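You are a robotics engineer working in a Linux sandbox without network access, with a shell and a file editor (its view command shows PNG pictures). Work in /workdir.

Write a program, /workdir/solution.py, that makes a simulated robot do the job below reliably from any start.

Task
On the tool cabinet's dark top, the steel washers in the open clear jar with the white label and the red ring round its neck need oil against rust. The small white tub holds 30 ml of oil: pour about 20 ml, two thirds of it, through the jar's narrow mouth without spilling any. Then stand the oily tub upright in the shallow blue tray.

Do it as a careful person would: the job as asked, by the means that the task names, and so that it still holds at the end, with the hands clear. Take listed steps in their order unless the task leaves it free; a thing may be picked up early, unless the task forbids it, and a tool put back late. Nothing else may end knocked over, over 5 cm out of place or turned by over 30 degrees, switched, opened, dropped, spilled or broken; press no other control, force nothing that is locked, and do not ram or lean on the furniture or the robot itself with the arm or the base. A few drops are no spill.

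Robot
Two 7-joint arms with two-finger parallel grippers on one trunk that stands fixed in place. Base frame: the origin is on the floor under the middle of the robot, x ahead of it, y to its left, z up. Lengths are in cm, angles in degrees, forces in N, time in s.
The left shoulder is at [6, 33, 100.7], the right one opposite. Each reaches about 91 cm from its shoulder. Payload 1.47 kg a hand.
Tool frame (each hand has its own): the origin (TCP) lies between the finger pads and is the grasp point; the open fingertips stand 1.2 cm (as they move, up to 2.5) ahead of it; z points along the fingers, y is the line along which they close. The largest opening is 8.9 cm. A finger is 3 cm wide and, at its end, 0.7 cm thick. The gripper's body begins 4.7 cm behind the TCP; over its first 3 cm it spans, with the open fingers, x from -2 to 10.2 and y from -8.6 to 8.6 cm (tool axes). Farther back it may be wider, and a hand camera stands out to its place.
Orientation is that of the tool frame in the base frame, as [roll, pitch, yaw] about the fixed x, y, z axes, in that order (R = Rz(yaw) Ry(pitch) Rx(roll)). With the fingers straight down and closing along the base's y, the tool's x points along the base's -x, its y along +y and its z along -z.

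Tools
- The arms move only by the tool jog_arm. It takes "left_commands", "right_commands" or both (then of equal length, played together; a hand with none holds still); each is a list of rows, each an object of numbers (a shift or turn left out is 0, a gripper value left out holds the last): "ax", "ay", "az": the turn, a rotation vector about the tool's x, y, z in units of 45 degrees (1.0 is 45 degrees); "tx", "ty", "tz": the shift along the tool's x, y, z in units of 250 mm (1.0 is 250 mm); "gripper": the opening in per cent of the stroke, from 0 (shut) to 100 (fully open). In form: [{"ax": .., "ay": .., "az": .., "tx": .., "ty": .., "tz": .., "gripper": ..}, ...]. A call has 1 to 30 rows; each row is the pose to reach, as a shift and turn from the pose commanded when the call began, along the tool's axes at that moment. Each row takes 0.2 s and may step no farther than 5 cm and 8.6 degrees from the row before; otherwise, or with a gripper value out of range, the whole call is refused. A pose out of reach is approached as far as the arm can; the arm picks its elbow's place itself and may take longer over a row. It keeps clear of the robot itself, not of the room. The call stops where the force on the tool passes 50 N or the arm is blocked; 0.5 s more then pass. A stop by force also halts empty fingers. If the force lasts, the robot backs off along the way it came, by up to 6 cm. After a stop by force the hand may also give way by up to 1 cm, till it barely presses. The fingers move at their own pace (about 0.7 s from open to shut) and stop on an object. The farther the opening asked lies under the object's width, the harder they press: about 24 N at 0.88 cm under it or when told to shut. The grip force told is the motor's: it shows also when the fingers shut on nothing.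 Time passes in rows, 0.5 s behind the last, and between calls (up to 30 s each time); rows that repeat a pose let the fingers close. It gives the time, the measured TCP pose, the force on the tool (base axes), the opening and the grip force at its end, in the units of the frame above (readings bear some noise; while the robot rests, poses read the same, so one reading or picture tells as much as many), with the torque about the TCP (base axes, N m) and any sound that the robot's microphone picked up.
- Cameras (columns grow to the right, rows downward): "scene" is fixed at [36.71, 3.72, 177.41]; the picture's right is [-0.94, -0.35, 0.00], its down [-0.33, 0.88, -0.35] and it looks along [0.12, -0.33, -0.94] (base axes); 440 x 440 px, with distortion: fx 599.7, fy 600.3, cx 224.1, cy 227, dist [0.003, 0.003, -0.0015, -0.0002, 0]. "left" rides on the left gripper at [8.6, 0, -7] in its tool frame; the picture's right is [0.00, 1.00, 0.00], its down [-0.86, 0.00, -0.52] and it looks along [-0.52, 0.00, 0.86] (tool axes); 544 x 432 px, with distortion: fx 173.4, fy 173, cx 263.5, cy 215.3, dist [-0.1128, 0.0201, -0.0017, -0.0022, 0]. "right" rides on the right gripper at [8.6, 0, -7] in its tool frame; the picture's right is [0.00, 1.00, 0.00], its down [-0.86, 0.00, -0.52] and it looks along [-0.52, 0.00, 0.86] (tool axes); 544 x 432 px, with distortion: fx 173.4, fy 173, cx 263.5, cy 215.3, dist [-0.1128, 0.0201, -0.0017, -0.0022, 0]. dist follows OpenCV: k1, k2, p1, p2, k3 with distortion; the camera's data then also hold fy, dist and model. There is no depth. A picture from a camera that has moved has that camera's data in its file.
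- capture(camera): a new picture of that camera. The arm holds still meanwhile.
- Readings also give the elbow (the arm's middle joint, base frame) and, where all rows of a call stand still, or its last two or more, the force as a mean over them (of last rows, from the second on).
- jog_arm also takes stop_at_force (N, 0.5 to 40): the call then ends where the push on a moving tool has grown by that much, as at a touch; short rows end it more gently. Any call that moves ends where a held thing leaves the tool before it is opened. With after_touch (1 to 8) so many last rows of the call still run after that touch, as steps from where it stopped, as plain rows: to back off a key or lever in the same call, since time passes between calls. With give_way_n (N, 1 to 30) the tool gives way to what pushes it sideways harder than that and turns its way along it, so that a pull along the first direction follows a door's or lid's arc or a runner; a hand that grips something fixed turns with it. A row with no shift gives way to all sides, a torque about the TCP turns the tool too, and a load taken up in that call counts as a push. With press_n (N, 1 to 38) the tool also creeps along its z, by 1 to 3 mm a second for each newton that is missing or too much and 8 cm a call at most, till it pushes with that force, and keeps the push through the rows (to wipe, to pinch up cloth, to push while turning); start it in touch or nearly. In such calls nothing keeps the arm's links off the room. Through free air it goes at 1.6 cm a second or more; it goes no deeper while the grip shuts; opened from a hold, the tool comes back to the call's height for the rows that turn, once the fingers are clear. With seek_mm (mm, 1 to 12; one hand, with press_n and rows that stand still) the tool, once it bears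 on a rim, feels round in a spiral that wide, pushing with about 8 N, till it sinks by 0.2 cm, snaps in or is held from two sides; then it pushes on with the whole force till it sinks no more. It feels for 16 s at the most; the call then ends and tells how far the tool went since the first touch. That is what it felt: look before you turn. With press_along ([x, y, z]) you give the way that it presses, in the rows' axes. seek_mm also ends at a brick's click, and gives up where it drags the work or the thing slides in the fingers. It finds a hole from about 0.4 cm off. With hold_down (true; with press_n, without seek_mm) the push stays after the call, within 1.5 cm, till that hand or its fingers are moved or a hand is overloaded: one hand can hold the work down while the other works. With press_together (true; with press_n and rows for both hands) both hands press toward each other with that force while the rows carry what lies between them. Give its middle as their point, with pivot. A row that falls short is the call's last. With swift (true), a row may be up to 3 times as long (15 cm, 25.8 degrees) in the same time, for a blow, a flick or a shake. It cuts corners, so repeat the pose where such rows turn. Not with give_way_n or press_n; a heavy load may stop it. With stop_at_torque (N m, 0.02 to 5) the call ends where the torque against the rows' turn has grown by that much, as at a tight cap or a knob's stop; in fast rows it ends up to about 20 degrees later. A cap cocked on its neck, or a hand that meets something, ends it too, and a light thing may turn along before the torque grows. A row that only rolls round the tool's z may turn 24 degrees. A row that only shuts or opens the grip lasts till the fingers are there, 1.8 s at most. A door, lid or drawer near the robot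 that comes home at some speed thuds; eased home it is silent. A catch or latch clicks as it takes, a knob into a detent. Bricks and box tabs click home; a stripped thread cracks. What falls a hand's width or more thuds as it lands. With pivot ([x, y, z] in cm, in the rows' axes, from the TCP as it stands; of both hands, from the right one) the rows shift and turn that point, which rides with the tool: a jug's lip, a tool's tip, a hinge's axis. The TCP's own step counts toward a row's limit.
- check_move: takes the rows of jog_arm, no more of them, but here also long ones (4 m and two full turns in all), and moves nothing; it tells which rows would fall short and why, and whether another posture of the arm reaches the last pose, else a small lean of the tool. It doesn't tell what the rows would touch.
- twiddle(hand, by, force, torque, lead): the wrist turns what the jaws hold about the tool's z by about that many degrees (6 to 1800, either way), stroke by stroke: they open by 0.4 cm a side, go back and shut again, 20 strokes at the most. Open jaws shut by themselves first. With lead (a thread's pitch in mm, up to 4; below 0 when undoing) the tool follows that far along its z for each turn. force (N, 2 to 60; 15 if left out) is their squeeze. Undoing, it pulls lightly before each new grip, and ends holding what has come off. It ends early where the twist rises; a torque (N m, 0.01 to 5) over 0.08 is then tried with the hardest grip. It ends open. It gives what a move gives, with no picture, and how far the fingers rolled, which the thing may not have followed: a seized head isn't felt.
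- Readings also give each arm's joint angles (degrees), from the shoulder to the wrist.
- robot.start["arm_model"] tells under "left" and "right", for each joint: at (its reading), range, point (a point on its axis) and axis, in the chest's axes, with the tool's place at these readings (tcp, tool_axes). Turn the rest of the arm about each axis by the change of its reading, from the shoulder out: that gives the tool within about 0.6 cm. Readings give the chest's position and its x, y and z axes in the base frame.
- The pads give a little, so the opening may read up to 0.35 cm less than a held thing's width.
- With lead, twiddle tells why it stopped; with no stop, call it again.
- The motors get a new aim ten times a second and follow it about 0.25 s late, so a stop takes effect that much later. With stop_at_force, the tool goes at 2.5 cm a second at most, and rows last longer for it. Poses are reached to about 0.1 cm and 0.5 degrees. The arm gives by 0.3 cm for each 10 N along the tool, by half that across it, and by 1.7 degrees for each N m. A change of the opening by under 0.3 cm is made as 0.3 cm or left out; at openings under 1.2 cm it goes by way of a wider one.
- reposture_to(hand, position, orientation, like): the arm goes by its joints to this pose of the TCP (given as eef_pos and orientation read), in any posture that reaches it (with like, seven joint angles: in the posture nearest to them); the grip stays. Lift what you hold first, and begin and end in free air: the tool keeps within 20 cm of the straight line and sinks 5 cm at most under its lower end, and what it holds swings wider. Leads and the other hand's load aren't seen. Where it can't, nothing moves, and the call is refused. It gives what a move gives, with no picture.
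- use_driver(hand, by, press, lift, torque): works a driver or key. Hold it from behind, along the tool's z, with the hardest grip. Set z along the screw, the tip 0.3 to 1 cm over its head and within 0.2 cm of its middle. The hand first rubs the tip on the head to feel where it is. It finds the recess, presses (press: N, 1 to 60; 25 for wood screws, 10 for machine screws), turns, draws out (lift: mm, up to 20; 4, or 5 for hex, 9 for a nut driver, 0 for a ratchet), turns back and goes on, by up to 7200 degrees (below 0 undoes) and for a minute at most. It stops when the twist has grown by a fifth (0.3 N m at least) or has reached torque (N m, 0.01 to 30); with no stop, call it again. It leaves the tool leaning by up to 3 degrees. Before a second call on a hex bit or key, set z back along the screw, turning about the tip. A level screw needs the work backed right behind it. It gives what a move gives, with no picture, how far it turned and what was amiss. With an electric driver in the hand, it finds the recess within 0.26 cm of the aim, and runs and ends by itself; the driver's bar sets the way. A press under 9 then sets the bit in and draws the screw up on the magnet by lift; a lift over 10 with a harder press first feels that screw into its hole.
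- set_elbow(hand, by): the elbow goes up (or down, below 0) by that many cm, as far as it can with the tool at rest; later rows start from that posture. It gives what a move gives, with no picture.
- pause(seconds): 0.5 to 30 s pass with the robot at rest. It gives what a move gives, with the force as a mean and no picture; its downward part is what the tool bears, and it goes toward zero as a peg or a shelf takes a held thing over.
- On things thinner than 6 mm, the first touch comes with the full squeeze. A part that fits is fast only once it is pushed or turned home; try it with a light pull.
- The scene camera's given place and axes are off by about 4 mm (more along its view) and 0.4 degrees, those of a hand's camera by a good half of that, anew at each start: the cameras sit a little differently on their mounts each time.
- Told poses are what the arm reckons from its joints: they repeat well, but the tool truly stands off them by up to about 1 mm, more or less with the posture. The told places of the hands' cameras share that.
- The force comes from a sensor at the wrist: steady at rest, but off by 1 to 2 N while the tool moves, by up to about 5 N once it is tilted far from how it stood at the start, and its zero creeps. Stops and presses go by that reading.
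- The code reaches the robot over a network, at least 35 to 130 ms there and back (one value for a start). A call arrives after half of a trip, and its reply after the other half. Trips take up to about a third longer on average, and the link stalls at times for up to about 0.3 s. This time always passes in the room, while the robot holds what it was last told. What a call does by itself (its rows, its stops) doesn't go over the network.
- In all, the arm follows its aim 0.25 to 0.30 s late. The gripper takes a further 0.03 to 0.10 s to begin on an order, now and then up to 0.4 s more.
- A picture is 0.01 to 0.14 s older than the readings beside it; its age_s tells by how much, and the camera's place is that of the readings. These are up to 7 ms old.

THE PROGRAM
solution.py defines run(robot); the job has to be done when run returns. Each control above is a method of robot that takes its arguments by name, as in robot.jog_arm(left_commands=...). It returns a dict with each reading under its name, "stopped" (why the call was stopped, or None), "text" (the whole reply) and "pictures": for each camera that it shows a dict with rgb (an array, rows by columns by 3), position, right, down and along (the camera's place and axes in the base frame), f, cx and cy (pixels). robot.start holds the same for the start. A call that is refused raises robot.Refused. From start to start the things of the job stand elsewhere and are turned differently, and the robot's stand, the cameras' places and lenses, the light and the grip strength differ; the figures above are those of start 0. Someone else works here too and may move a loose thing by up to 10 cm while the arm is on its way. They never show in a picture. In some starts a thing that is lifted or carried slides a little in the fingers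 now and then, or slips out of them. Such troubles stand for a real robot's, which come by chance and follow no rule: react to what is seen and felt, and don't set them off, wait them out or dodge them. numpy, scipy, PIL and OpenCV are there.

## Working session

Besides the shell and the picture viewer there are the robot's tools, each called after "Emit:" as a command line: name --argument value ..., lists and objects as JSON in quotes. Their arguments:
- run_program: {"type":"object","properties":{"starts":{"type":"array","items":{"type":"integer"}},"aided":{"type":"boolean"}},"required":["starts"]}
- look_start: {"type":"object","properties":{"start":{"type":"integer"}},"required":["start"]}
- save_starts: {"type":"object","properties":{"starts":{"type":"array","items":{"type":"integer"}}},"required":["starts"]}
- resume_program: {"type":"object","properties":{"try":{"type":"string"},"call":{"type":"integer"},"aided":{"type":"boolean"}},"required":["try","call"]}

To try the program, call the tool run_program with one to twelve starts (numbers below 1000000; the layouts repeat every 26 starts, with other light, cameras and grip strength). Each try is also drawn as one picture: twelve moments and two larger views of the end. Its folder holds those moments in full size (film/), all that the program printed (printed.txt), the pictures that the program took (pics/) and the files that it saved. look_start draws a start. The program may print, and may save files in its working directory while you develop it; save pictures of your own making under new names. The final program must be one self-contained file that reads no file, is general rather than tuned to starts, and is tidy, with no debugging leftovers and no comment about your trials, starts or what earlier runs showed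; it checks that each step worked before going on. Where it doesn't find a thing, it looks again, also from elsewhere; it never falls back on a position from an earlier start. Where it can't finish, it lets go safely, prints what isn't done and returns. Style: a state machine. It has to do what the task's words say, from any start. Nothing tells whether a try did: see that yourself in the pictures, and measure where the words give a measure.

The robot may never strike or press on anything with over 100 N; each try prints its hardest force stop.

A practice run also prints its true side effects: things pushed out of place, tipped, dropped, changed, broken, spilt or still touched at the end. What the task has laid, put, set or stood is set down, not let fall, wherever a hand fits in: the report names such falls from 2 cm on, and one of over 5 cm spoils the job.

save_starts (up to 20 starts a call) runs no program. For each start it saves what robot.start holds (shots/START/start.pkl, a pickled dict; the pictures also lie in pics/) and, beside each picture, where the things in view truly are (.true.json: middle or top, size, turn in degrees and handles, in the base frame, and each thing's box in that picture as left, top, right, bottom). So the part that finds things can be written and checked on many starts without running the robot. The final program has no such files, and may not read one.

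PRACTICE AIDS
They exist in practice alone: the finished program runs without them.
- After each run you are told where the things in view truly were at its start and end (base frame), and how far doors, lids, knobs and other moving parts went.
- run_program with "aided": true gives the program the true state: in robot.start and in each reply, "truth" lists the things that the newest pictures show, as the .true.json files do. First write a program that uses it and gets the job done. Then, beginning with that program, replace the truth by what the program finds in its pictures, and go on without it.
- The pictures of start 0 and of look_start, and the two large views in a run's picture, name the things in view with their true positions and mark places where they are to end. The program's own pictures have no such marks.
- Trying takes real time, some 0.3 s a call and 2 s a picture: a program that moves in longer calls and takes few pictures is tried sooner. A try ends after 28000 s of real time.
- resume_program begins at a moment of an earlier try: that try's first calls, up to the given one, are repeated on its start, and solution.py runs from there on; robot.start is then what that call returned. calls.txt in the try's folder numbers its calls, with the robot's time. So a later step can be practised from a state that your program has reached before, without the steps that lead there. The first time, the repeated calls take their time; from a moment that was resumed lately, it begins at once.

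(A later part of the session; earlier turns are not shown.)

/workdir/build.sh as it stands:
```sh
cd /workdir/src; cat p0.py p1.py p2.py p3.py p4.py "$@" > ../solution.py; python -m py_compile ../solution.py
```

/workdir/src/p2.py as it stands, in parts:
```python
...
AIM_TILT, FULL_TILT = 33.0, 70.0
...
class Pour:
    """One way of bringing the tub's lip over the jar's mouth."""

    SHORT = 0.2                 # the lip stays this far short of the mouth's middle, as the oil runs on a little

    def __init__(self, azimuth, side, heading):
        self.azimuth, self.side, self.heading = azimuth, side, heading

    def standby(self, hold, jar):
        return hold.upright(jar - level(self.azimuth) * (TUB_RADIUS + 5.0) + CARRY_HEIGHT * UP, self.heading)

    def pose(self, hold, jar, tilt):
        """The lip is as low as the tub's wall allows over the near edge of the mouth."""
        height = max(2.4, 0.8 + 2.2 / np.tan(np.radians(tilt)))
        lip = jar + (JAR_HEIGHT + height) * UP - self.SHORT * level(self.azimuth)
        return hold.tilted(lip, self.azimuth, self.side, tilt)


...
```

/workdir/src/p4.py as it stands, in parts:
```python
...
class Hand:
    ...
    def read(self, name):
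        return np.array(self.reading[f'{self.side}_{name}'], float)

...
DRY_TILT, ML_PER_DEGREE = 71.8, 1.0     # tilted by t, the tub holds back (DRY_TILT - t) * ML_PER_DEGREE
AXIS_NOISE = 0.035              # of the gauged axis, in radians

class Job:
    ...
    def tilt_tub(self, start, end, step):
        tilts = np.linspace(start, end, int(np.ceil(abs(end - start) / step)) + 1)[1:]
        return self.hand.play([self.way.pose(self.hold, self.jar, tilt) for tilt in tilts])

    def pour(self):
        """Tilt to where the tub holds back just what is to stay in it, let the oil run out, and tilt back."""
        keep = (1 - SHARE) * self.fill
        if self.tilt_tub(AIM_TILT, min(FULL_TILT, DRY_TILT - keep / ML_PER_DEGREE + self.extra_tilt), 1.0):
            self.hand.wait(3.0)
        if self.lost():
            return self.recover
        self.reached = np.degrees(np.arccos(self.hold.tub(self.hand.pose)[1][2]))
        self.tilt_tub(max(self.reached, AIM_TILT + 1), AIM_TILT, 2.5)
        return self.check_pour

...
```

Emit:
resume_program --try "027_start104" --call 36 --aided true

```text
start 104: the program ran to its end; ended at 68 s after 6 calls; force stops 0; side effects: washer tub is still touched; picture: runs/064_start104/film.png
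truly, at the start (base frame, cm): tub middle [57.0, -33.5, 87.2], turned 166.0 degrees; washer jar middle [49.9, -22.6, 89.6], turned 68.0 degrees; parts tray middle [62.0, -11.3, 85.9], turned -82.0 degrees; spray bottle trigger middle [69.5, -30.5, 107.5], turned to -0.0 degrees (shut 0.0, open 20.0); washer middle [48.8, -22.8, 85.5], turned 68.0 degrees; washer middle [50.6, -23.5, 85.5], turned 68.0 degrees; washer middle [50.3, -21.5, 85.5], turned 68.0 degrees; jar lid middle [61.0, 2.0, 85.7], turned -90.0 degrees; spray bottle middle [70.7, -34.0, 98.5], turned -70.0 degrees
truly, at the end (base frame, cm): tub middle [51.3, -27.3, 97.7], turned -130.0 degrees; washer jar middle [49.9, -22.6, 89.6], turned 68.0 degrees; parts tray middle [62.0, -11.3, 85.9], turned -82.0 degrees; spray bottle trigger middle [69.5, -30.5, 107.5], turned to -0.0 degrees (shut 0.0, open 20.0); spray bottle middle [70.7, -34.0, 98.5], turned -70.0 degrees; sponge middle [77.7, -22.0, 86.6]; top tool cabinet drawer middle [58.8, -10.0, 75.3], slid to 0.0 (shut 0.0, open 37.5); jar lid middle [61.0, 2.0, 85.7], turned -90.0 degrees; second tool cabinet drawer middle [58.8, -10.0, 64.4], slid to 0.0 (shut 0.0, open 37.5); supply amps knob middle [73.8, 8.9, 91.0], turned to -45.0 degrees (shut -45.0, open 45.0)
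truly, parts that move: spray bottle trigger turns from 0 (shut) to 20 (open) degrees: -0 at the start, -0 to -0 on the way, -0 at the end; top tool cabinet drawer slides from 0 (shut) to 375 (open) mm: 0 at the start, 0 to 0 on the way, 0 at the end; second tool cabinet drawer slides from 0 (shut) to 375 (open) mm: 0 at the start, 0 to 0 on the way, 0 at the end; supply amps knob turns from -45 (shut) to 45 (open) degrees: -45 at the start, -45 to -45 on the way, -45 at the end
{'fwd': -0.6, 'h': 2.6, 'side': -1.2, 'step': 2} True dt 3.7 [-13.8  -3.4  16.5 117.8  14.3  66.1 -96.3] [ -7.2   0.1  24.9 112.8 -17.2  72.4 -69.6] [ 0.8  0.2 -0.2]
```

```bash
cd /workdir; python - <<'EOF'
s=open('src/p2.py').read()
s=s.replace("    SHORT = 0.2                 # the lip","    SHORT = 0.4                 # the lip")
open('src/p2.py','w').write(s)
import glob
for f in ('src/p3.py','src/p4.py'):
    s=open(f).read()
    if "self.extra_tilt), 1.0):" in s:
        s=s.replace("""        if self.tilt_tub(AIM_TILT, min(FULL_TILT, DRY_TILT - keep / ML_PER_DEGREE + self.extra_tilt), 1.0):""",
"""        if self.tilt_tub(AIM_TILT, min(FULL_TILT, DRY_TILT - keep / ML_PER_DEGREE + self.extra_tilt), POUR_STEP):""")
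        s=s.replace("""AXIS_NOISE = 0.035 ""","""POUR_STEP = 2.0                 # tilt per row: brisk enough for one stream, as a trickle scatters along the lip
AXIS_NOISE = 0.035 """)
        open(f,'w').write(s)
EOF
sh build.sh; diff /tmp/final_027.py solution.py; awk 'length>120' solution.py
```

```text
332c332
<     SHORT = 0.2                 # the lip stays this far short of the mouth's middle, as the oil runs on a little
---
>     SHORT = 0.4                 # the lip stays this far short of the mouth's middle, as the oil runs on a little
648a649
> POUR_STEP = 2.0                 # tilt per row: brisk enough for one stream, as a trickle scatters along the lip
944c945
<         if self.tilt_tub(AIM_TILT, min(FULL_TILT, DRY_TILT - keep / ML_PER_DEGREE + self.extra_tilt), 1.0):
---
>         if self.tilt_tub(AIM_TILT, min(FULL_TILT, DRY_TILT - keep / ML_PER_DEGREE + self.extra_tilt), POUR_STEP):
```

Emit:
run_program --starts '[120,121,122,123,124,125,126,127,128,129,130,131]'

```text
start 120: the program ran to its end; ended at 96 s after 57 calls; force stops 0; side effects: none; picture: runs/065_start120/film.png
truly, at the start (base frame, cm): tub middle [50.6, -21.4, 87.2], turned -81.0 degrees; washer jar middle [50.1, 9.6, 89.6], turned -35.0 degrees; parts tray middle [64.1, -16.0, 85.9], turned -90.0 degrees; spray bottle trigger middle [68.9, -30.5, 107.5], turned to -0.0 degrees (shut 0.0, open 20.0); washer middle [49.1, 9.1, 85.5], turned -35.0 degrees; washer middle [50.2, 10.7, 85.5], turned -35.0 degrees
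truly, at the end (base frame, cm): tub middle [64.4, -16.1, 87.6], turned -138.0 degrees; washer jar middle [50.1, 9.6, 89.6], turned -35.0 degrees; parts tray middle [64.1, -16.0, 85.9], turned -90.0 degrees; spray bottle trigger middle [68.9, -30.5, 107.5], turned to -0.0 degrees (shut 0.0, open 20.0); spray bottle middle [70.1, -34.0, 98.5], turned -70.0 degrees; sponge middle [77.1, -22.0, 86.6]; jar lid middle [61.0, 2.0, 85.7], turned -90.0 degrees; bench power supply plug middle [92.5, -7.0, 103.0], turned -90.0 degrees; supply amps knob middle [73.8, 8.9, 91.0], turned to -45.0 degrees (shut -45.0, open 45.0); top tool cabinet drawer middle [58.8, -10.0, 75.3], slid to 0.0 (shut 0.0, open 37.5); bench power supply cord middle [89.8, -4.0, 89.4]; supply volts knob middle [73.8, 15.1, 91.0], turned to -45.0 degrees (shut -45.0, open 45.0); bench power supply middle [81.9, 12.0, 92.3], turned -90.0 degrees; supply power switch middle [74.7, 16.8, 87.5], turned to -14.0 degrees (shut -14.0, open 14.0); second tool cabinet drawer middle [58.8, -10.0, 64.4], slid to 0.0 (shut 0.0, open 37.5)
truly, parts that move: spray bottle trigger turns from 0 (shut) to 20 (open) degrees: -0 at the start, -0 to -0 on the way, -0 at the end; top tool cabinet drawer slides from 0 (shut) to 375 (open) mm: 0 at the start, 0 to 0 on the way, 0 at the end; supply amps knob turns from -45 (shut) to 45 (open) degrees: -45 at the start, -45 to -45 on the way, -45 at the end; supply volts knob turns from -45 (shut) to 45 (open) degrees: -45 at the start, -45 to -45 on the way, -45 at the end; supply power switch turns from -14 (shut) to 14 (open) degrees: -14 at the start, -14 to -14 on the way, -14 at the end; second tool cabinet drawer slides from 0 (shut) to 375 (open) mm: 0 at the start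, 0 to 0 on the way, 0 at the end; third tool cabinet drawer slides from 0 (shut) to 375 (open) mm: 0 at the start, 0 to 0 on the way, 0 at the end; alcohol pot lid turns from 0 (shut) to 120 (open) degrees: -0 at the start, -0 to -0 on the way, -0 at the end
Done: about 19 ml of 31 ml are poured into the jar.
Done: the tub stands in the tray.

start 121: the program ran to its end; ended at 110 s after 65 calls; force stops 0; side effects: none; picture: runs/065_start121/film.png
truly, at the start (base frame, cm): tub middle [57.9, -43.1, 87.2], turned 132.0 degrees; washer jar middle [52.6, -5.7, 89.6], turned -13.0 degrees; parts tray middle [77.3, -11.3, 85.9], turned -78.0 degrees; washer middle [52.3, -4.6, 85.5], turned -13.0 degrees; washer middle [51.8, -6.5, 85.5], turned -13.0 degrees; washer middle [53.7, -6.0, 85.5], turned -13.0 degrees; jar lid middle [61.0, -3.0, 85.7], turned -90.0 degrees; spray bottle trigger middle [72.2, -35.5, 107.5], turned to -0.0 degrees (shut 0.0, open 20.0)
truly, at the end (base frame, cm): tub middle [77.4, -11.2, 87.6], turned -121.0 degrees; washer jar middle [52.6, -5.7, 89.6], turned -13.0 degrees; parts tray middle [77.3, -11.3, 85.9], turned -78.0 degrees; bench power supply plug middle [92.5, -12.0, 103.0], turned -90.0 degrees; bench power supply cord middle [89.8, -9.0, 89.4]; supply amps knob middle [73.8, 3.9, 91.0], turned to -45.0 degrees (shut -45.0, open 45.0); bench power supply middle [81.9, 7.0, 92.3], turned -90.0 degrees; spray bottle trigger middle [72.2, -35.5, 107.5], turned to -0.0 degrees (shut 0.0, open 20.0); sponge middle [80.4, -27.0, 86.6]; supply volts knob middle [73.8, 10.1, 91.0], turned to -45.0 degrees (shut -45.0, open 45.0); jar lid middle [61.0, -3.0, 85.7], turned -90.0 degrees; supply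 power switch middle [74.7, 11.8, 87.5], turned to -14.0 degrees (shut -14.0, open 14.0); spray bottle middle [73.4, -39.0, 98.5], turned -70.0 degrees; top tool cabinet drawer middle [58.8, -15.0, 75.3], slid to 0.0 (shut 0.0, open 37.5)
truly, parts that move: spray bottle trigger turns from 0 (shut) to 20 (open) degrees: -0 at the start, -0 to -0 on the way, -0 at the end; top tool cabinet drawer slides from 0 (shut) to 375 (open) mm: 0 at the start, 0 to 0 on the way, 0 at the end; supply amps knob turns from -45 (shut) to 45 (open) degrees: -45 at the start, -45 to -45 on the way, -45 at the end; supply volts knob turns from -45 (shut) to 45 (open) degrees: -45 at the start, -45 to -45 on the way, -45 at the end; supply power switch turns from -14 (shut) to 14 (open) degrees: -14 at the start, -14 to -14 on the way, -14 at the end; second tool cabinet drawer slides from 0 (shut) to 375 (open) mm: 0 at the start, 0 to 0 on the way, 0 at the end; third tool cabinet drawer slides from 0 (shut) to 375 (open) mm: 0 at the start, 0 to 0 on the way, 0 at the end
Done: about 20 ml of 30 ml are poured into the jar.
Done: the tub stands in the tray.

start 122: the program ran to its end; ended at 94 s after 57 calls; force stops 0; side effects: none; picture: runs/065_start122/film.png
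truly, at the start (base frame, cm): tub middle [63.7, -23.0, 87.2], turned -77.0 degrees; washer jar middle [61.8, -9.3, 89.6], turned 168.0 degrees; parts tray middle [86.4, -8.2, 85.9], turned -16.0 degrees; washer middle [60.7, -9.1, 85.5], turned 168.0 degrees
truly, at the end (base frame, cm): tub middle [86.0, -8.4, 87.6], turned -64.0 degrees; washer jar middle [61.8, -9.3, 89.6], turned 168.0 degrees; parts tray middle [86.4, -8.2, 85.9], turned -16.0 degrees; bench power supply plug middle [102.5, -7.0, 103.0], turned -90.0 degrees; bench power supply cord middle [99.8, -4.0, 89.4]; supply amps knob middle [83.8, 8.9, 91.0], turned to -45.0 degrees (shut -45.0, open 45.0); bench power supply middle [91.9, 12.0, 92.3], turned -90.0 degrees; sponge middle [94.0, -24.9, 86.6]; jar lid middle [71.0, 2.0, 85.7], turned -90.0 degrees; supply volts knob middle [83.8, 15.1, 91.0], turned to -45.0 degrees (shut -45.0, open 45.0); spray bottle middle [87.0, -36.7, 98.5], turned -70.0 degrees; supply power switch middle [84.7, 16.8, 87.5], turned to -14.0 degrees (shut -14.0, open 14.0); top tool cabinet drawer middle [68.8, -10.0, 75.3], slid to 0.0 (shut 0.0, open 37.5)
truly, parts that move: top tool cabinet drawer slides from 0 (shut) to 375 (open) mm: 0 at the start, 0 to 0 on the way, 0 at the end; supply amps knob turns from -45 (shut) to 45 (open) degrees: -45 at the start, -45 to -45 on the way, -45 at the end; supply volts knob turns from -45 (shut) to 45 (open) degrees: -45 at the start, -45 to -45 on the way, -45 at the end; second tool cabinet drawer slides from 0 (shut) to 375 (open) mm: 0 at the start, 0 to 0 on the way, 0 at the end; third tool cabinet drawer slides from 0 (shut) to 375 (open) mm: 0 at the start, 0 to 0 on the way, 0 at the end; supply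 power switch turns from -14 (shut) to 14 (open) degrees: -14 at the start, -14 to -14 on the way, -14 at the end
Done: about 20 ml of 30 ml are poured into the jar.
Done: the tub stands in the tray.

start 123: the program ran to its end; ended at 91 s after 54 calls; force stops 0; side effects: none; picture: runs/065_start123/film.png
truly, at the start (base frame, cm): tub middle [59.9, -29.5, 87.2], turned -151.0 degrees; washer jar middle [58.1, -5.6, 89.6], turned 81.0 degrees; parts tray middle [71.7, -11.7, 85.9], turned -90.0 degrees; washer middle [57.0, -6.0, 85.5], turned 81.0 degrees; washer middle [58.3, -4.5, 85.5], turned 81.0 degrees; washer middle [59.0, -6.3, 85.5], turned 81.0 degrees; spray bottle trigger middle [73.9, -30.5, 107.5], turned to -0.0 degrees (shut 0.0, open 20.0)
truly, at the end (base frame, cm): tub middle [71.5, -11.7, 87.6], turned -112.0 degrees; washer jar middle [58.1, -5.6, 89.6], turned 81.0 degrees; parts tray middle [71.7, -11.7, 85.9], turned -90.0 degrees; spray bottle trigger middle [73.9, -30.5, 107.5], turned to -0.0 degrees (shut 0.0, open 20.0); sponge middle [82.1, -22.0, 86.6]; jar lid middle [66.0, 2.0, 85.7], turned -90.0 degrees; spray bottle middle [75.1, -34.0, 98.5], turned -70.0 degrees; bench power supply plug middle [97.5, -7.0, 103.0], turned -90.0 degrees; supply amps knob middle [78.8, 8.9, 91.0], turned to -45.0 degrees (shut -45.0, open 45.0); bench power supply cord middle [94.8, -4.0, 89.4]; bench power supply middle [86.9, 12.0, 92.3], turned -90.0 degrees; supply volts knob middle [78.8, 15.1, 91.0], turned to -45.0 degrees (shut -45.0, open 45.0); top tool cabinet drawer middle [63.8, -10.0, 75.3], slid to 0.0 (shut 0.0, open 37.5); supply power switch middle [79.7, 16.8, 87.5], turned to -14.0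 degrees (shut -14.0, open 14.0); second tool cabinet drawer middle [63.8, -10.0, 64.4], slid to 0.0 (shut 0.0, open 37.5)
truly, parts that move: spray bottle trigger turns from 0 (shut) to 20 (open) degrees: -0 at the start, -0 to -0 on the way, -0 at the end; top tool cabinet drawer slides from 0 (shut) to 375 (open) mm: 0 at the start, 0 to 0 on the way, 0 at the end; supply amps knob turns from -45 (shut) to 45 (open) degrees: -45 at the start, -45 to -45 on the way, -45 at the end; supply volts knob turns from -45 (shut) to 45 (open) degrees: -45 at the start, -45 to -45 on the way, -45 at the end; supply power switch turns from -14 (shut) to 14 (open) degrees: -14 at the start, -14 to -14 on the way, -14 at the end; second tool cabinet drawer slides from 0 (shut) to 375 (open) mm: 0 at the start, 0 to 0 on the way, 0 at the end; third tool cabinet drawer slides from 0 (shut) to 375 (open) mm: 0 at the start, 0 to 0 on the way, 0 at the end
Done: about 21 ml of 30 ml are poured into the jar.
Done: the tub stands in the tray.

start 124: the program ran to its end; ended at 88 s after 54 calls; force stops 0; side effects: none; picture: runs/065_start124/film.png
truly, at the start (base frame, cm): tub middle [61.1, -39.7, 87.2], turned -47.0 degrees; washer jar middle [57.1, -19.8, 89.6], turned -112.0 degrees; parts tray middle [69.1, -21.0, 85.9], turned -90.0 degrees
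truly, at the end (base frame, cm): tub middle [68.9, -22.9, 87.6], turned 34.0 degrees; washer jar middle [57.1, -19.8, 89.6], turned -112.0 degrees; parts tray middle [69.1, -21.0, 85.9], turned -90.0 degrees; spray bottle middle [75.1, -39.0, 98.5], turned -70.0 degrees; sponge middle [82.1, -27.0, 86.6]; jar lid middle [66.0, -3.0, 85.7], turned -90.0 degrees; bench power supply plug middle [97.5, -12.0, 103.0], turned -90.0 degrees; top tool cabinet drawer middle [63.8, -15.0, 75.3], slid to 0.0 (shut 0.0, open 37.5); supply amps knob middle [78.8, 3.9, 91.0], turned to -45.0 degrees (shut -45.0, open 45.0); bench power supply cord middle [94.8, -9.0, 89.4]; supply volts knob middle [78.8, 10.1, 91.0], turned to -45.0 degrees (shut -45.0, open 45.0); bench power supply middle [86.9, 7.0, 92.3], turned -90.0 degrees; supply power switch middle [79.7, 11.8, 87.5], turned to -14.0 degrees (shut -14.0, open 14.0); second tool cabinet drawer middle [63.8, -15.0, 64.4], slid to 0.0 (shut 0.0, open 37.5)
truly, parts that move: spray bottle trigger turns from 0 (shut) to 20 (open) degrees: -0 at the start, -0 to -0 on the way, -0 at the end; top tool cabinet drawer slides from 0 (shut) to 375 (open) mm: 0 at the start, 0 to 0 on the way, 0 at the end; supply amps knob turns from -45 (shut) to 45 (open) degrees: -45 at the start, -45 to -45 on the way, -45 at the end; supply volts knob turns from -45 (shut) to 45 (open) degrees: -45 at the start, -45 to -45 on the way, -45 at the end; supply power switch turns from -14 (shut) to 14 (open) degrees: -14 at the start, -14 to -14 on the way, -14 at the end; second tool cabinet drawer slides from 0 (shut) to 375 (open) mm: 0 at the start, 0 to 0 on the way, 0 at the end; third tool cabinet drawer slides from 0 (shut) to 375 (open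) mm: 0 at the start, 0 to 0 on the way, 0 at the end
Done: about 19 ml of 30 ml are poured into the jar.
Done: the tub stands in the tray.

start 125: the program ran to its end; ended at 92 s after 54 calls; force stops 0; side effects: none; picture: runs/065_start125/film.png
truly, at the start (base frame, cm): tub middle [56.5, -13.1, 87.2], turned -88.0 degrees; washer jar middle [57.0, 2.1, 89.6], turned -162.0 degrees; parts tray middle [63.4, -31.0, 85.9], turned 167.0 degrees
truly, at the end (base frame, cm): tub middle [63.1, -31.6, 87.6], turned -23.0 degrees; washer jar middle [57.0, 2.1, 89.6], turned -161.0 degrees; parts tray middle [63.4, -31.0, 85.9], turned 167.0 degrees; spray bottle trigger middle [85.3, -35.5, 107.5], turned to -0.0 degrees (shut 0.0, open 20.0); spray bottle middle [86.5, -39.0, 98.5], turned -70.0 degrees; top tool cabinet drawer middle [63.8, -15.0, 75.3], slid to 0.0 (shut 0.0, open 37.5); jar lid middle [66.0, -3.0, 85.7], turned -90.0 degrees; sponge middle [93.7, -27.0, 86.7]; bench power supply plug middle [97.5, -12.0, 103.0], turned -90.0 degrees; supply amps knob middle [78.8, 3.9, 91.0], turned to -45.0 degrees (shut -45.0, open 45.0); bench power supply cord middle [94.8, -9.0, 89.4]; second tool cabinet drawer middle [63.8, -15.0, 64.4], slid to 0.0 (shut 0.0, open 37.5)
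truly, parts that move: top tool cabinet drawer slides from 0 (shut) to 375 (open) mm: 0 at the start, 0 to 0 on the way, 0 at the end; supply amps knob turns from -45 (shut) to 45 (open) degrees: -45 at the start, -45 to -45 on the way, -45 at the end; supply volts knob turns from -45 (shut) to 45 (open) degrees: -45 at the start, -45 to -45 on the way, -45 at the end; supply power switch turns from -14 (shut) to 14 (open) degrees: -14 at the start, -14 to -14 on the way, -14 at the end; second tool cabinet drawer slides from 0 (shut) to 375 (open) mm: 0 at the start, 0 to 0 on the way, 0 at the end; third tool cabinet drawer slides from 0 (shut) to 375 (open) mm: 0 at the start, 0 to 0 on the way, 0 at the end; alcohol pot lid turns from 0 (shut) to 120 (open) degrees: -0 at the start, -0 to -0 on the way, -0 at the end; spray bottle trigger turns from 0 (shut) to 20 (open) degrees: -0 at the start, -0 to -0 on the way, -0 at the end
Done: about 20 ml of 30 ml are poured into the jar.
Done: the tub stands in the tray.

start 126: the program ran to its end; ended at 93 s after 55 calls; force stops 0; side effects: none; picture: runs/065_start126/film.png
truly, at the start (base frame, cm): tub middle [59.1, -36.5, 87.2], turned -149.0 degrees; washer jar middle [51.3, 11.6, 89.6], turned 56.0 degrees; parts tray middle [62.2, -10.1, 85.9], turned -171.0 degrees; jar lid middle [61.0, 2.0, 85.7], turned -90.0 degrees
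truly, at the end (base frame, cm): tub middle [62.1, -10.1, 87.6], turned -102.0 degrees; washer jar middle [51.3, 11.6, 89.6], turned 56.0 degrees; parts tray middle [62.2, -10.1, 85.9], turned -171.0 degrees; spray bottle trigger middle [68.6, -30.5, 107.5], turned to -0.0 degrees (shut 0.0, open 20.0); jar lid middle [61.0, 2.0, 85.7], turned -90.0 degrees; supply amps knob middle [73.8, 8.9, 91.0], turned to -45.0 degrees (shut -45.0, open 45.0); sponge middle [76.8, -22.0, 86.6]; spray bottle middle [69.8, -34.0, 98.5], turned -70.0 degrees; bench power supply plug middle [92.5, -7.0, 103.0], turned -90.0 degrees; top tool cabinet drawer middle [58.8, -10.0, 75.3], slid to 0.0 (shut 0.0, open 37.5); supply volts knob middle [73.8, 15.1, 91.0], turned to -45.0 degrees (shut -45.0, open 45.0); bench power supply cord middle [89.8, -4.0, 89.4]; bench power supply middle [81.9, 12.0, 92.3], turned -90.0 degrees; supply power switch middle [74.7, 16.8, 87.5], turned to -14.0 degrees (shut -14.0, open 14.0); second tool cabinet drawer middle [58.8, -10.0, 64.4], slid to 0.0 (shut 0.0, open 37.5)
truly, parts that move: spray bottle trigger turns from 0 (shut) to 20 (open) degrees: -0 at the start, -0 to -0 on the way, -0 at the end; top tool cabinet drawer slides from 0 (shut) to 375 (open) mm: 0 at the start, 0 to 0 on the way, 0 at the end; supply amps knob turns from -45 (shut) to 45 (open) degrees: -45 at the start, -45 to -45 on the way, -45 at the end; supply volts knob turns from -45 (shut) to 45 (open) degrees: -45 at the start, -45 to -45 on the way, -45 at the end; supply power switch turns from -14 (shut) to 14 (open) degrees: -14 at the start, -14 to -14 on the way, -14 at the end; second tool cabinet drawer slides from 0 (shut) to 375 (open) mm: 0 at the start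, 0 to 0 on the way, 0 at the end; third tool cabinet drawer slides from 0 (shut) to 375 (open) mm: 0 at the start, 0 to 0 on the way, 0 at the end; alcohol pot lid turns from 0 (shut) to 120 (open) degrees: -0 at the start, -0 to -0 on the way, -0 at the end
Done: about 20 ml of 30 ml are poured into the jar.
Done: the tub stands in the tray.

start 127: the program ran to its end; ended at 91 s after 54 calls; force stops 0; side effects: none; picture: runs/065_start127/film.png
truly, at the start (base frame, cm): tub middle [59.5, -33.4, 87.2], turned 128.0 degrees; washer jar middle [61.2, -20.8, 89.6], turned 81.0 degrees; parts tray middle [73.2, -13.7, 85.9], turned 84.0 degrees; spray bottle trigger middle [77.0, -30.5, 107.5], turned to -0.0 degrees (shut 0.0, open 20.0); washer middle [60.1, -21.2, 85.5], turned 81.0 degrees; washer middle [62.1, -21.5, 85.5], turned 81.0 degrees; jar lid middle [66.0, 2.0, 85.7], turned -90.0 degrees
truly, at the end (base frame, cm): tub middle [73.4, -13.7, 87.6], turned 101.0 degrees; washer jar middle [61.2, -20.8, 89.6], turned 81.0 degrees; parts tray middle [73.2, -13.7, 85.9], turned 84.0 degrees; spray bottle trigger middle [77.0, -30.5, 107.5], turned to -0.0 degrees (shut 0.0, open 20.0); spray bottle middle [78.2, -34.0, 98.5], turned -70.0 degrees; sponge middle [85.2, -22.0, 86.6]; bench power supply plug middle [97.5, -7.0, 103.0], turned -90.0 degrees; jar lid middle [66.0, 2.0, 85.7], turned -90.0 degrees; supply amps knob middle [78.8, 8.9, 91.0], turned to -45.0 degrees (shut -45.0, open 45.0); bench power supply cord middle [94.8, -4.0, 89.4]; top tool cabinet drawer middle [63.8, -10.0, 75.3], slid to 0.0 (shut 0.0, open 37.5); bench power supply middle [86.9, 12.0, 92.3], turned -90.0 degrees; supply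 volts knob middle [78.8, 15.1, 91.0], turned to -45.0 degrees (shut -45.0, open 45.0); supply power switch middle [79.7, 16.8, 87.5], turned to -14.0 degrees (shut -14.0, open 14.0); second tool cabinet drawer middle [63.8, -10.0, 64.4], slid to 0.0 (shut 0.0, open 37.5)
truly, parts that move: spray bottle trigger turns from 0 (shut) to 20 (open) degrees: -0 at the start, -0 to -0 on the way, -0 at the end; top tool cabinet drawer slides from 0 (shut) to 375 (open) mm: 0 at the start, 0 to 0 on the way, 0 at the end; supply amps knob turns from -45 (shut) to 45 (open) degrees: -45 at the start, -45 to -45 on the way, -45 at the end; supply volts knob turns from -45 (shut) to 45 (open) degrees: -45 at the start, -45 to -45 on the way, -45 at the end; supply power switch turns from -14 (shut) to 14 (open) degrees: -14 at the start, -14 to -14 on the way, -14 at the end; second tool cabinet drawer slides from 0 (shut) to 375 (open) mm: 0 at the start, 0 to 0 on the way, 0 at the end; third tool cabinet drawer slides from 0 (shut) to 375 (open) mm: 0 at the start, 0 to 0 on the way, 0 at the end
Done: about 19 ml of 30 ml are poured into the jar.
Done: the tub stands in the tray.

start 128: the program ran to its end; ended at 91 s after 54 calls; force stops 0; side effects: none; picture: runs/065_start128/film.png
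truly, at the start (base frame, cm): tub middle [62.4, -25.0, 87.2], turned 4.0 degrees; washer jar middle [63.4, -11.5, 89.6], turned 87.0 degrees; parts tray middle [73.8, -16.0, 85.9], turned -90.0 degrees
truly, at the end (base frame, cm): tub middle [73.5, -16.1, 87.6], turned 102.0 degrees; washer jar middle [63.4, -11.5, 89.6], turned 87.0 degrees; parts tray middle [73.8, -16.0, 85.9], turned -90.0 degrees; spray bottle middle [79.8, -34.0, 98.5], turned -70.0 degrees; sponge middle [86.8, -22.0, 86.6]; jar lid middle [71.0, 2.0, 85.7], turned -90.0 degrees; bench power supply plug middle [102.5, -7.0, 103.0], turned -90.0 degrees; supply amps knob middle [83.8, 8.9, 91.0], turned to -45.0 degrees (shut -45.0, open 45.0); top tool cabinet drawer middle [68.8, -10.0, 75.3], slid to 0.0 (shut 0.0, open 37.5); bench power supply cord middle [99.8, -4.0, 89.4]; supply volts knob middle [83.8, 15.1, 91.0], turned to -45.0 degrees (shut -45.0, open 45.0); bench power supply middle [91.9, 12.0, 92.3], turned -90.0 degrees; supply power switch middle [84.7, 16.8, 87.5], turned to -14.0 degrees (shut -14.0, open 14.0); second tool cabinet drawer middle [68.8, -10.0, 64.4], slid to 0.0 (shut 0.0, open 37.5)
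truly, parts that move: top tool cabinet drawer slides from 0 (shut) to 375 (open) mm: 0 at the start, 0 to 0 on the way, 0 at the end; spray bottle trigger turns from 0 (shut) to 20 (open) degrees: -0 at the start, -0 to -0 on the way, -0 at the end; supply amps knob turns from -45 (shut) to 45 (open) degrees: -45 at the start, -45 to -45 on the way, -45 at the end; supply volts knob turns from -45 (shut) to 45 (open) degrees: -45 at the start, -45 to -45 on the way, -45 at the end; second tool cabinet drawer slides from 0 (shut) to 375 (open) mm: 0 at the start, 0 to 0 on the way, 0 at the end; third tool cabinet drawer slides from 0 (shut) to 375 (open) mm: 0 at the start, 0 to 0 on the way, 0 at the end; supply power switch turns from -14 (shut) to 14 (open) degrees: -14 at the start, -14 to -14 on the way, -14 at the end
Done: about 21 ml of 30 ml are poured into the jar.
Done: the tub stands in the tray.

start 129: the program ran to its end; ended at 91 s after 54 calls; force stops 0; side effects: none; picture: runs/065_start129/film.png
truly, at the start (base frame, cm): tub middle [65.0, -29.2, 87.2], turned -12.0 degrees; washer jar middle [57.7, 4.8, 89.6], turned -25.0 degrees; parts tray middle [72.1, -14.2, 85.9], turned -84.0 degrees
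truly, at the end (base frame, cm): tub middle [71.4, -14.5, 87.6], turned 69.0 degrees; washer jar middle [57.7, 4.8, 89.6], turned -25.0 degrees; parts tray middle [72.1, -14.2, 85.9], turned -84.0 degrees; spray bottle middle [78.6, -34.0, 98.5], turned -70.0 degrees; sponge middle [85.6, -22.0, 86.6]; jar lid middle [66.0, 2.0, 85.7], turned -90.0 degrees; bench power supply plug middle [97.5, -7.0, 103.0], turned -90.0 degrees; supply amps knob middle [78.8, 8.9, 91.0], turned to -45.0 degrees (shut -45.0, open 45.0); bench power supply cord middle [94.8, -4.0, 89.4]; top tool cabinet drawer middle [63.8, -10.0, 75.3], slid to 0.0 (shut 0.0, open 37.5); bench power supply middle [86.9, 12.0, 92.3], turned -90.0 degrees; supply volts knob middle [78.8, 15.1, 91.0], turned to -45.0 degrees (shut -45.0, open 45.0); supply power switch middle [79.7, 16.8, 87.5], turned to -14.0 degrees (shut -14.0, open 14.0); second tool cabinet drawer middle [63.8, -10.0, 64.4], slid to 0.0 (shut 0.0, open 37.5)
truly, parts that move: spray bottle trigger turns from 0 (shut) to 20 (open) degrees: -0 at the start, -0 to -0 on the way, -0 at the end; top tool cabinet drawer slides from 0 (shut) to 375 (open) mm: 0 at the start, 0 to 0 on the way, 0 at the end; supply amps knob turns from -45 (shut) to 45 (open) degrees: -45 at the start, -45 to -45 on the way, -45 at the end; supply volts knob turns from -45 (shut) to 45 (open) degrees: -45 at the start, -45 to -45 on the way, -45 at the end; supply power switch turns from -14 (shut) to 14 (open) degrees: -14 at the start, -14 to -14 on the way, -14 at the end; second tool cabinet drawer slides from 0 (shut) to 375 (open) mm: 0 at the start, 0 to 0 on the way, 0 at the end; third tool cabinet drawer slides from 0 (shut) to 375 (open) mm: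 0 at the start, 0 to 0 on the way, 0 at the end
Done: about 20 ml of 30 ml are poured into the jar.
Done: the tub stands in the tray.

start 130: the program ran to its end; ended at 89 s after 55 calls; force stops 0; side effects: none; picture: runs/065_start130/film.png
truly, at the start (base frame, cm): tub middle [57.0, -33.5, 87.2], turned 166.0 degrees; washer jar middle [49.9, -22.6, 89.6], turned 68.0 degrees; parts tray middle [62.0, -11.3, 85.9], turned -82.0 degrees; jar lid middle [61.0, 2.0, 85.7], turned -90.0 degrees; washer middle [50.3, -21.5, 85.5], turned 68.0 degrees; washer middle [48.8, -22.8, 85.5], turned 68.0 degrees; washer middle [50.6, -23.5, 85.5], turned 68.0 degrees; spray bottle trigger middle [69.5, -30.5, 107.5], turned to -0.0 degrees (shut 0.0, open 20.0)
truly, at the end (base frame, cm): tub middle [62.5, -11.3, 87.6], turned -156.0 degrees; washer jar middle [49.9, -22.6, 89.6], turned 68.0 degrees; parts tray middle [62.0, -11.3, 85.9], turned -82.0 degrees; jar lid middle [61.0, 2.0, 85.7], turned -90.0 degrees; sponge middle [77.7, -22.0, 86.6]; spray bottle middle [70.7, -34.0, 98.5], turned -70.0 degrees; supply amps knob middle [73.8, 8.9, 91.0], turned to -45.0 degrees (shut -45.0, open 45.0); bench power supply plug middle [92.5, -7.0, 103.0], turned -90.0 degrees; top tool cabinet drawer middle [58.8, -10.0, 75.3], slid to 0.0 (shut 0.0, open 37.5); supply volts knob middle [73.8, 15.1, 91.0], turned to -45.0 degrees (shut -45.0, open 45.0); bench power supply cord middle [89.8, -4.0, 89.4]; bench power supply middle [81.9, 12.0, 92.3], turned -90.0 degrees; supply power switch middle [74.7, 16.8, 87.5], turned to -14.0 degrees (shut -14.0, open 14.0); second tool cabinet drawer middle [58.8, -10.0, 64.4], slid to 0.0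 (shut 0.0, open 37.5)
truly, parts that move: spray bottle trigger turns from 0 (shut) to 20 (open) degrees: -0 at the start, -0 to -0 on the way, -0 at the end; top tool cabinet drawer slides from 0 (shut) to 375 (open) mm: 0 at the start, 0 to 0 on the way, 0 at the end; supply amps knob turns from -45 (shut) to 45 (open) degrees: -45 at the start, -45 to -45 on the way, -45 at the end; supply volts knob turns from -45 (shut) to 45 (open) degrees: -45 at the start, -45 to -45 on the way, -45 at the end; supply power switch turns from -14 (shut) to 14 (open) degrees: -14 at the start, -14 to -14 on the way, -14 at the end; second tool cabinet drawer slides from 0 (shut) to 375 (open) mm: 0 at the start, 0 to 0 on the way, 0 at the end; third tool cabinet drawer slides from 0 (shut) to 375 (open) mm: 0 at the start, 0 to 0 on the way, 0 at the end
Done: about 19 ml of 29 ml are poured into the jar.
Done: the tub stands in the tray.

start 131: the program ran to its end; ended at 89 s after 54 calls; force stops 0; side effects: none; picture: runs/065_start131/film.png
truly, at the start (base frame, cm): tub middle [62.9, -37.1, 87.2], turned 133.0 degrees; washer jar middle [55.8, -9.3, 89.6], turned -77.0 degrees; parts tray middle [69.1, -21.0, 85.9], turned -90.0 degrees; washer middle [54.7, -9.0, 85.5], turned -77.0 degrees; washer middle [56.6, -8.5, 85.5], turned -77.0 degrees
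truly, at the end (base frame, cm): tub middle [69.2, -20.9, 87.6], turned -164.0 degrees; washer jar middle [55.8, -9.3, 89.6], turned -77.0 degrees; parts tray middle [69.1, -21.0, 85.9], turned -90.0 degrees; spray bottle middle [75.1, -39.0, 98.5], turned -70.0 degrees; sponge middle [82.1, -27.0, 86.6]; jar lid middle [66.0, -3.0, 85.7], turned -90.0 degrees; bench power supply plug middle [97.5, -12.0, 103.0], turned -90.0 degrees; supply amps knob middle [78.8, 3.9, 91.0], turned to -45.0 degrees (shut -45.0, open 45.0); top tool cabinet drawer middle [63.8, -15.0, 75.3], slid to 0.0 (shut 0.0, open 37.5); bench power supply cord middle [94.8, -9.0, 89.4]; supply volts knob middle [78.8, 10.1, 91.0], turned to -45.0 degrees (shut -45.0, open 45.0); bench power supply middle [86.9, 7.0, 92.3], turned -90.0 degrees; supply power switch middle [79.7, 11.8, 87.5], turned to -14.0 degrees (shut -14.0, open 14.0); second tool cabinet drawer middle [63.8, -15.0, 64.4], slid to 0.0 (shut 0.0, open 37.5)
truly, parts that move: spray bottle trigger turns from 0 (shut) to 20 (open) degrees: -0 at the start, -0 to -0 on the way, -0 at the end; top tool cabinet drawer slides from 0 (shut) to 375 (open) mm: 0 at the start, 0 to 0 on the way, 0 at the end; supply amps knob turns from -45 (shut) to 45 (open) degrees: -45 at the start, -45 to -45 on the way, -45 at the end; supply volts knob turns from -45 (shut) to 45 (open) degrees: -45 at the start, -45 to -45 on the way, -45 at the end; supply power switch turns from -14 (shut) to 14 (open) degrees: -14 at the start, -14 to -14 on the way, -14 at the end; second tool cabinet drawer slides from 0 (shut) to 375 (open) mm: 0 at the start, 0 to 0 on the way, 0 at the end; third tool cabinet drawer slides from 0 (shut) to 375 (open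) mm: 0 at the start, 0 to 0 on the way, 0 at the end
Done: about 20 ml of 31 ml are poured into the jar.
Done: the tub stands in the tray.
```

```bash
cd /workdir/runs; cp ../solution.py /tmp/final_065.py; python - <<'EOF'
import glob
from PIL import Image, ImageDraw
W=Image.new('RGB',(6*240,4*240))
for i,d in enumerate(sorted(glob.glob('065_*'))):
    fs=sorted(glob.glob(d+'/pics/*right.png'))
    last=Image.open(fs[-1]).convert('RGB').crop((152,40,392,280))
    sc=Image.open(sorted(glob.glob(d+'/film/*.png'))[-1]).convert('RGB').resize((240,240))
    x,y=(i%3)*480,(i//3)*240
    W.paste(sc,(x,y)); W.paste(last,(x+240,y)); ImageDraw.Draw(W).text((x+4,y+4),d[-3:],fill='yellow')
W.save('/tmp/a.png')
EOF
```

```text
(no output)
```

View /tmp/a.png

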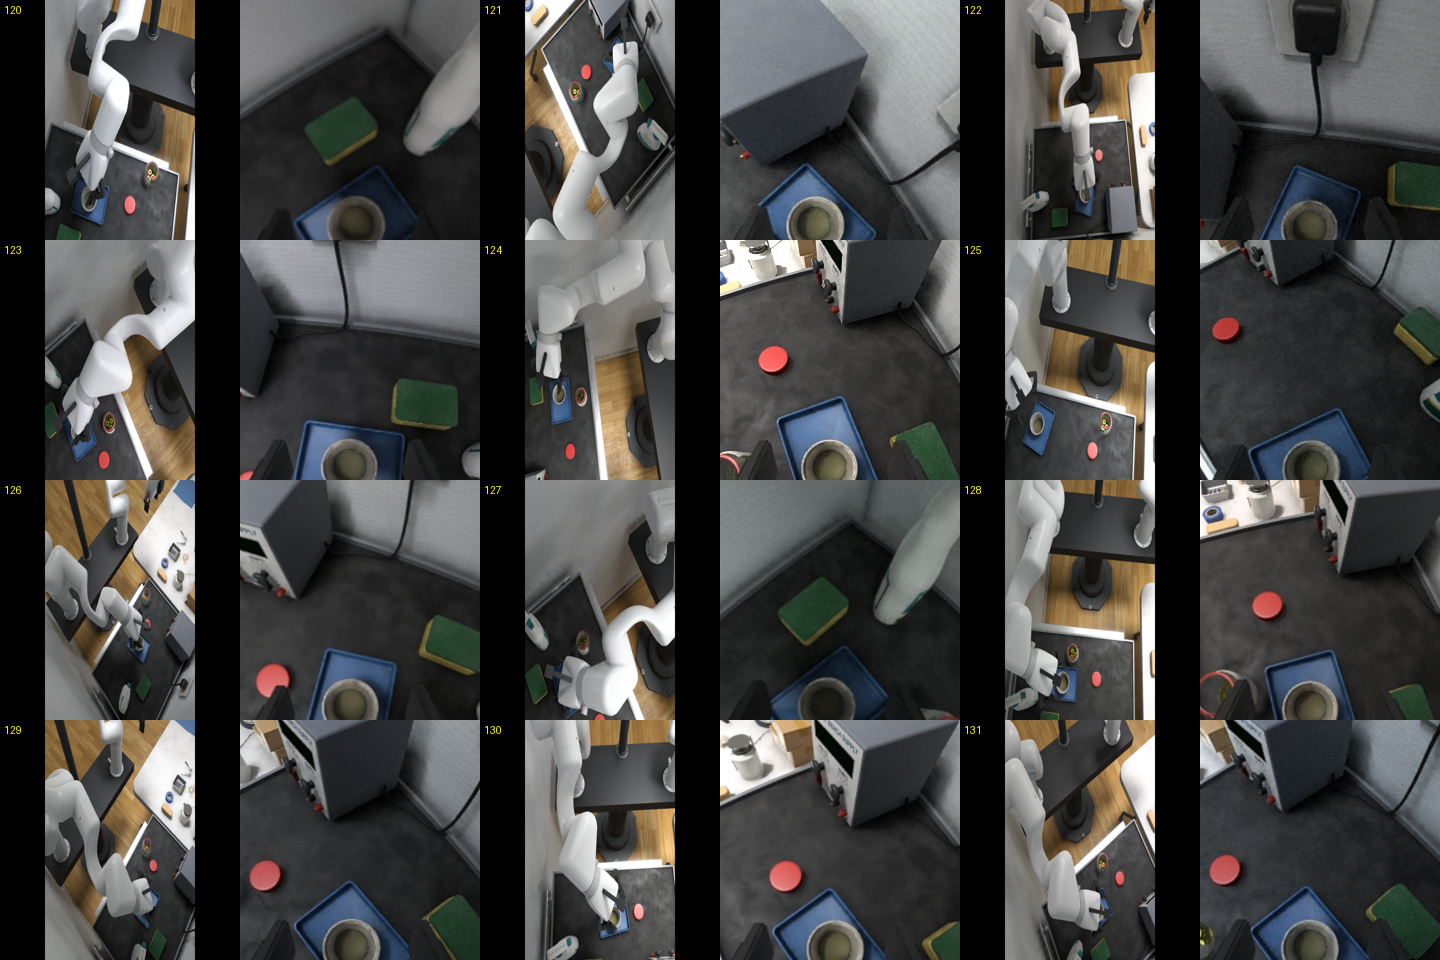

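```bash
cd /workdir/runs; cut -c1-70 065_start121/calls.txt | sed -n 18,66p | awk '{printf "%s | ", $0} END{print ""}' | sed 's/  */ /g' | cut -c1-3500
```

```text
18 24.9 s capture | 19 27.5 s jog_arm | 20 27.5 s capture | 21 29.0 s jog_arm | 22 32.0 s jog_arm | 23 33.5 s pause | 24 33.6 s capture | 25 33.8 s capture | 26 34.0 s capture | 27 41.2 s jog_arm | 28 42.6 s jog_arm | 29 44.1 s pause | 30 44.2 s capture | 31 50.2 s jog_arm | 32 52.2 s pause | 33 52.3 s capture | 34 56.2 s jog_arm | 35 59.8 s pause | 36 62.8 s jog_arm | 37 63.8 s jog_arm | 38 65.8 s pause | 39 65.9 s capture | 40 67.1 s jog_arm | 41 69.2 s pause | 42 69.2 s capture | 43 73.4 s jog_arm | 44 77.0 s pause | 45 80.4 s jog_arm | 46 81.4 s jog_arm | 47 83.4 s pause | 48 83.5 s capture | 49 88.5 s jog_arm | 50 89.4 s jog_arm | 51 89.5 s capture | 52 89.7 s capture | 53 93.3 s jog_arm | 54 94.3 s jog_arm | 55 94.3 s capture | 56 98.7 s jog_arm | 57 98.8 s capture | 58 100.0 s jog_arm | 59 101.7 s jog_arm | 60 104.2 s jog_arm | 61 105.2 s jog_arm | 62 108.2 s jog_arm | 63 108.2 s capture | 64 108.5 s capture | 65 110.0 s jog_arm | 
```

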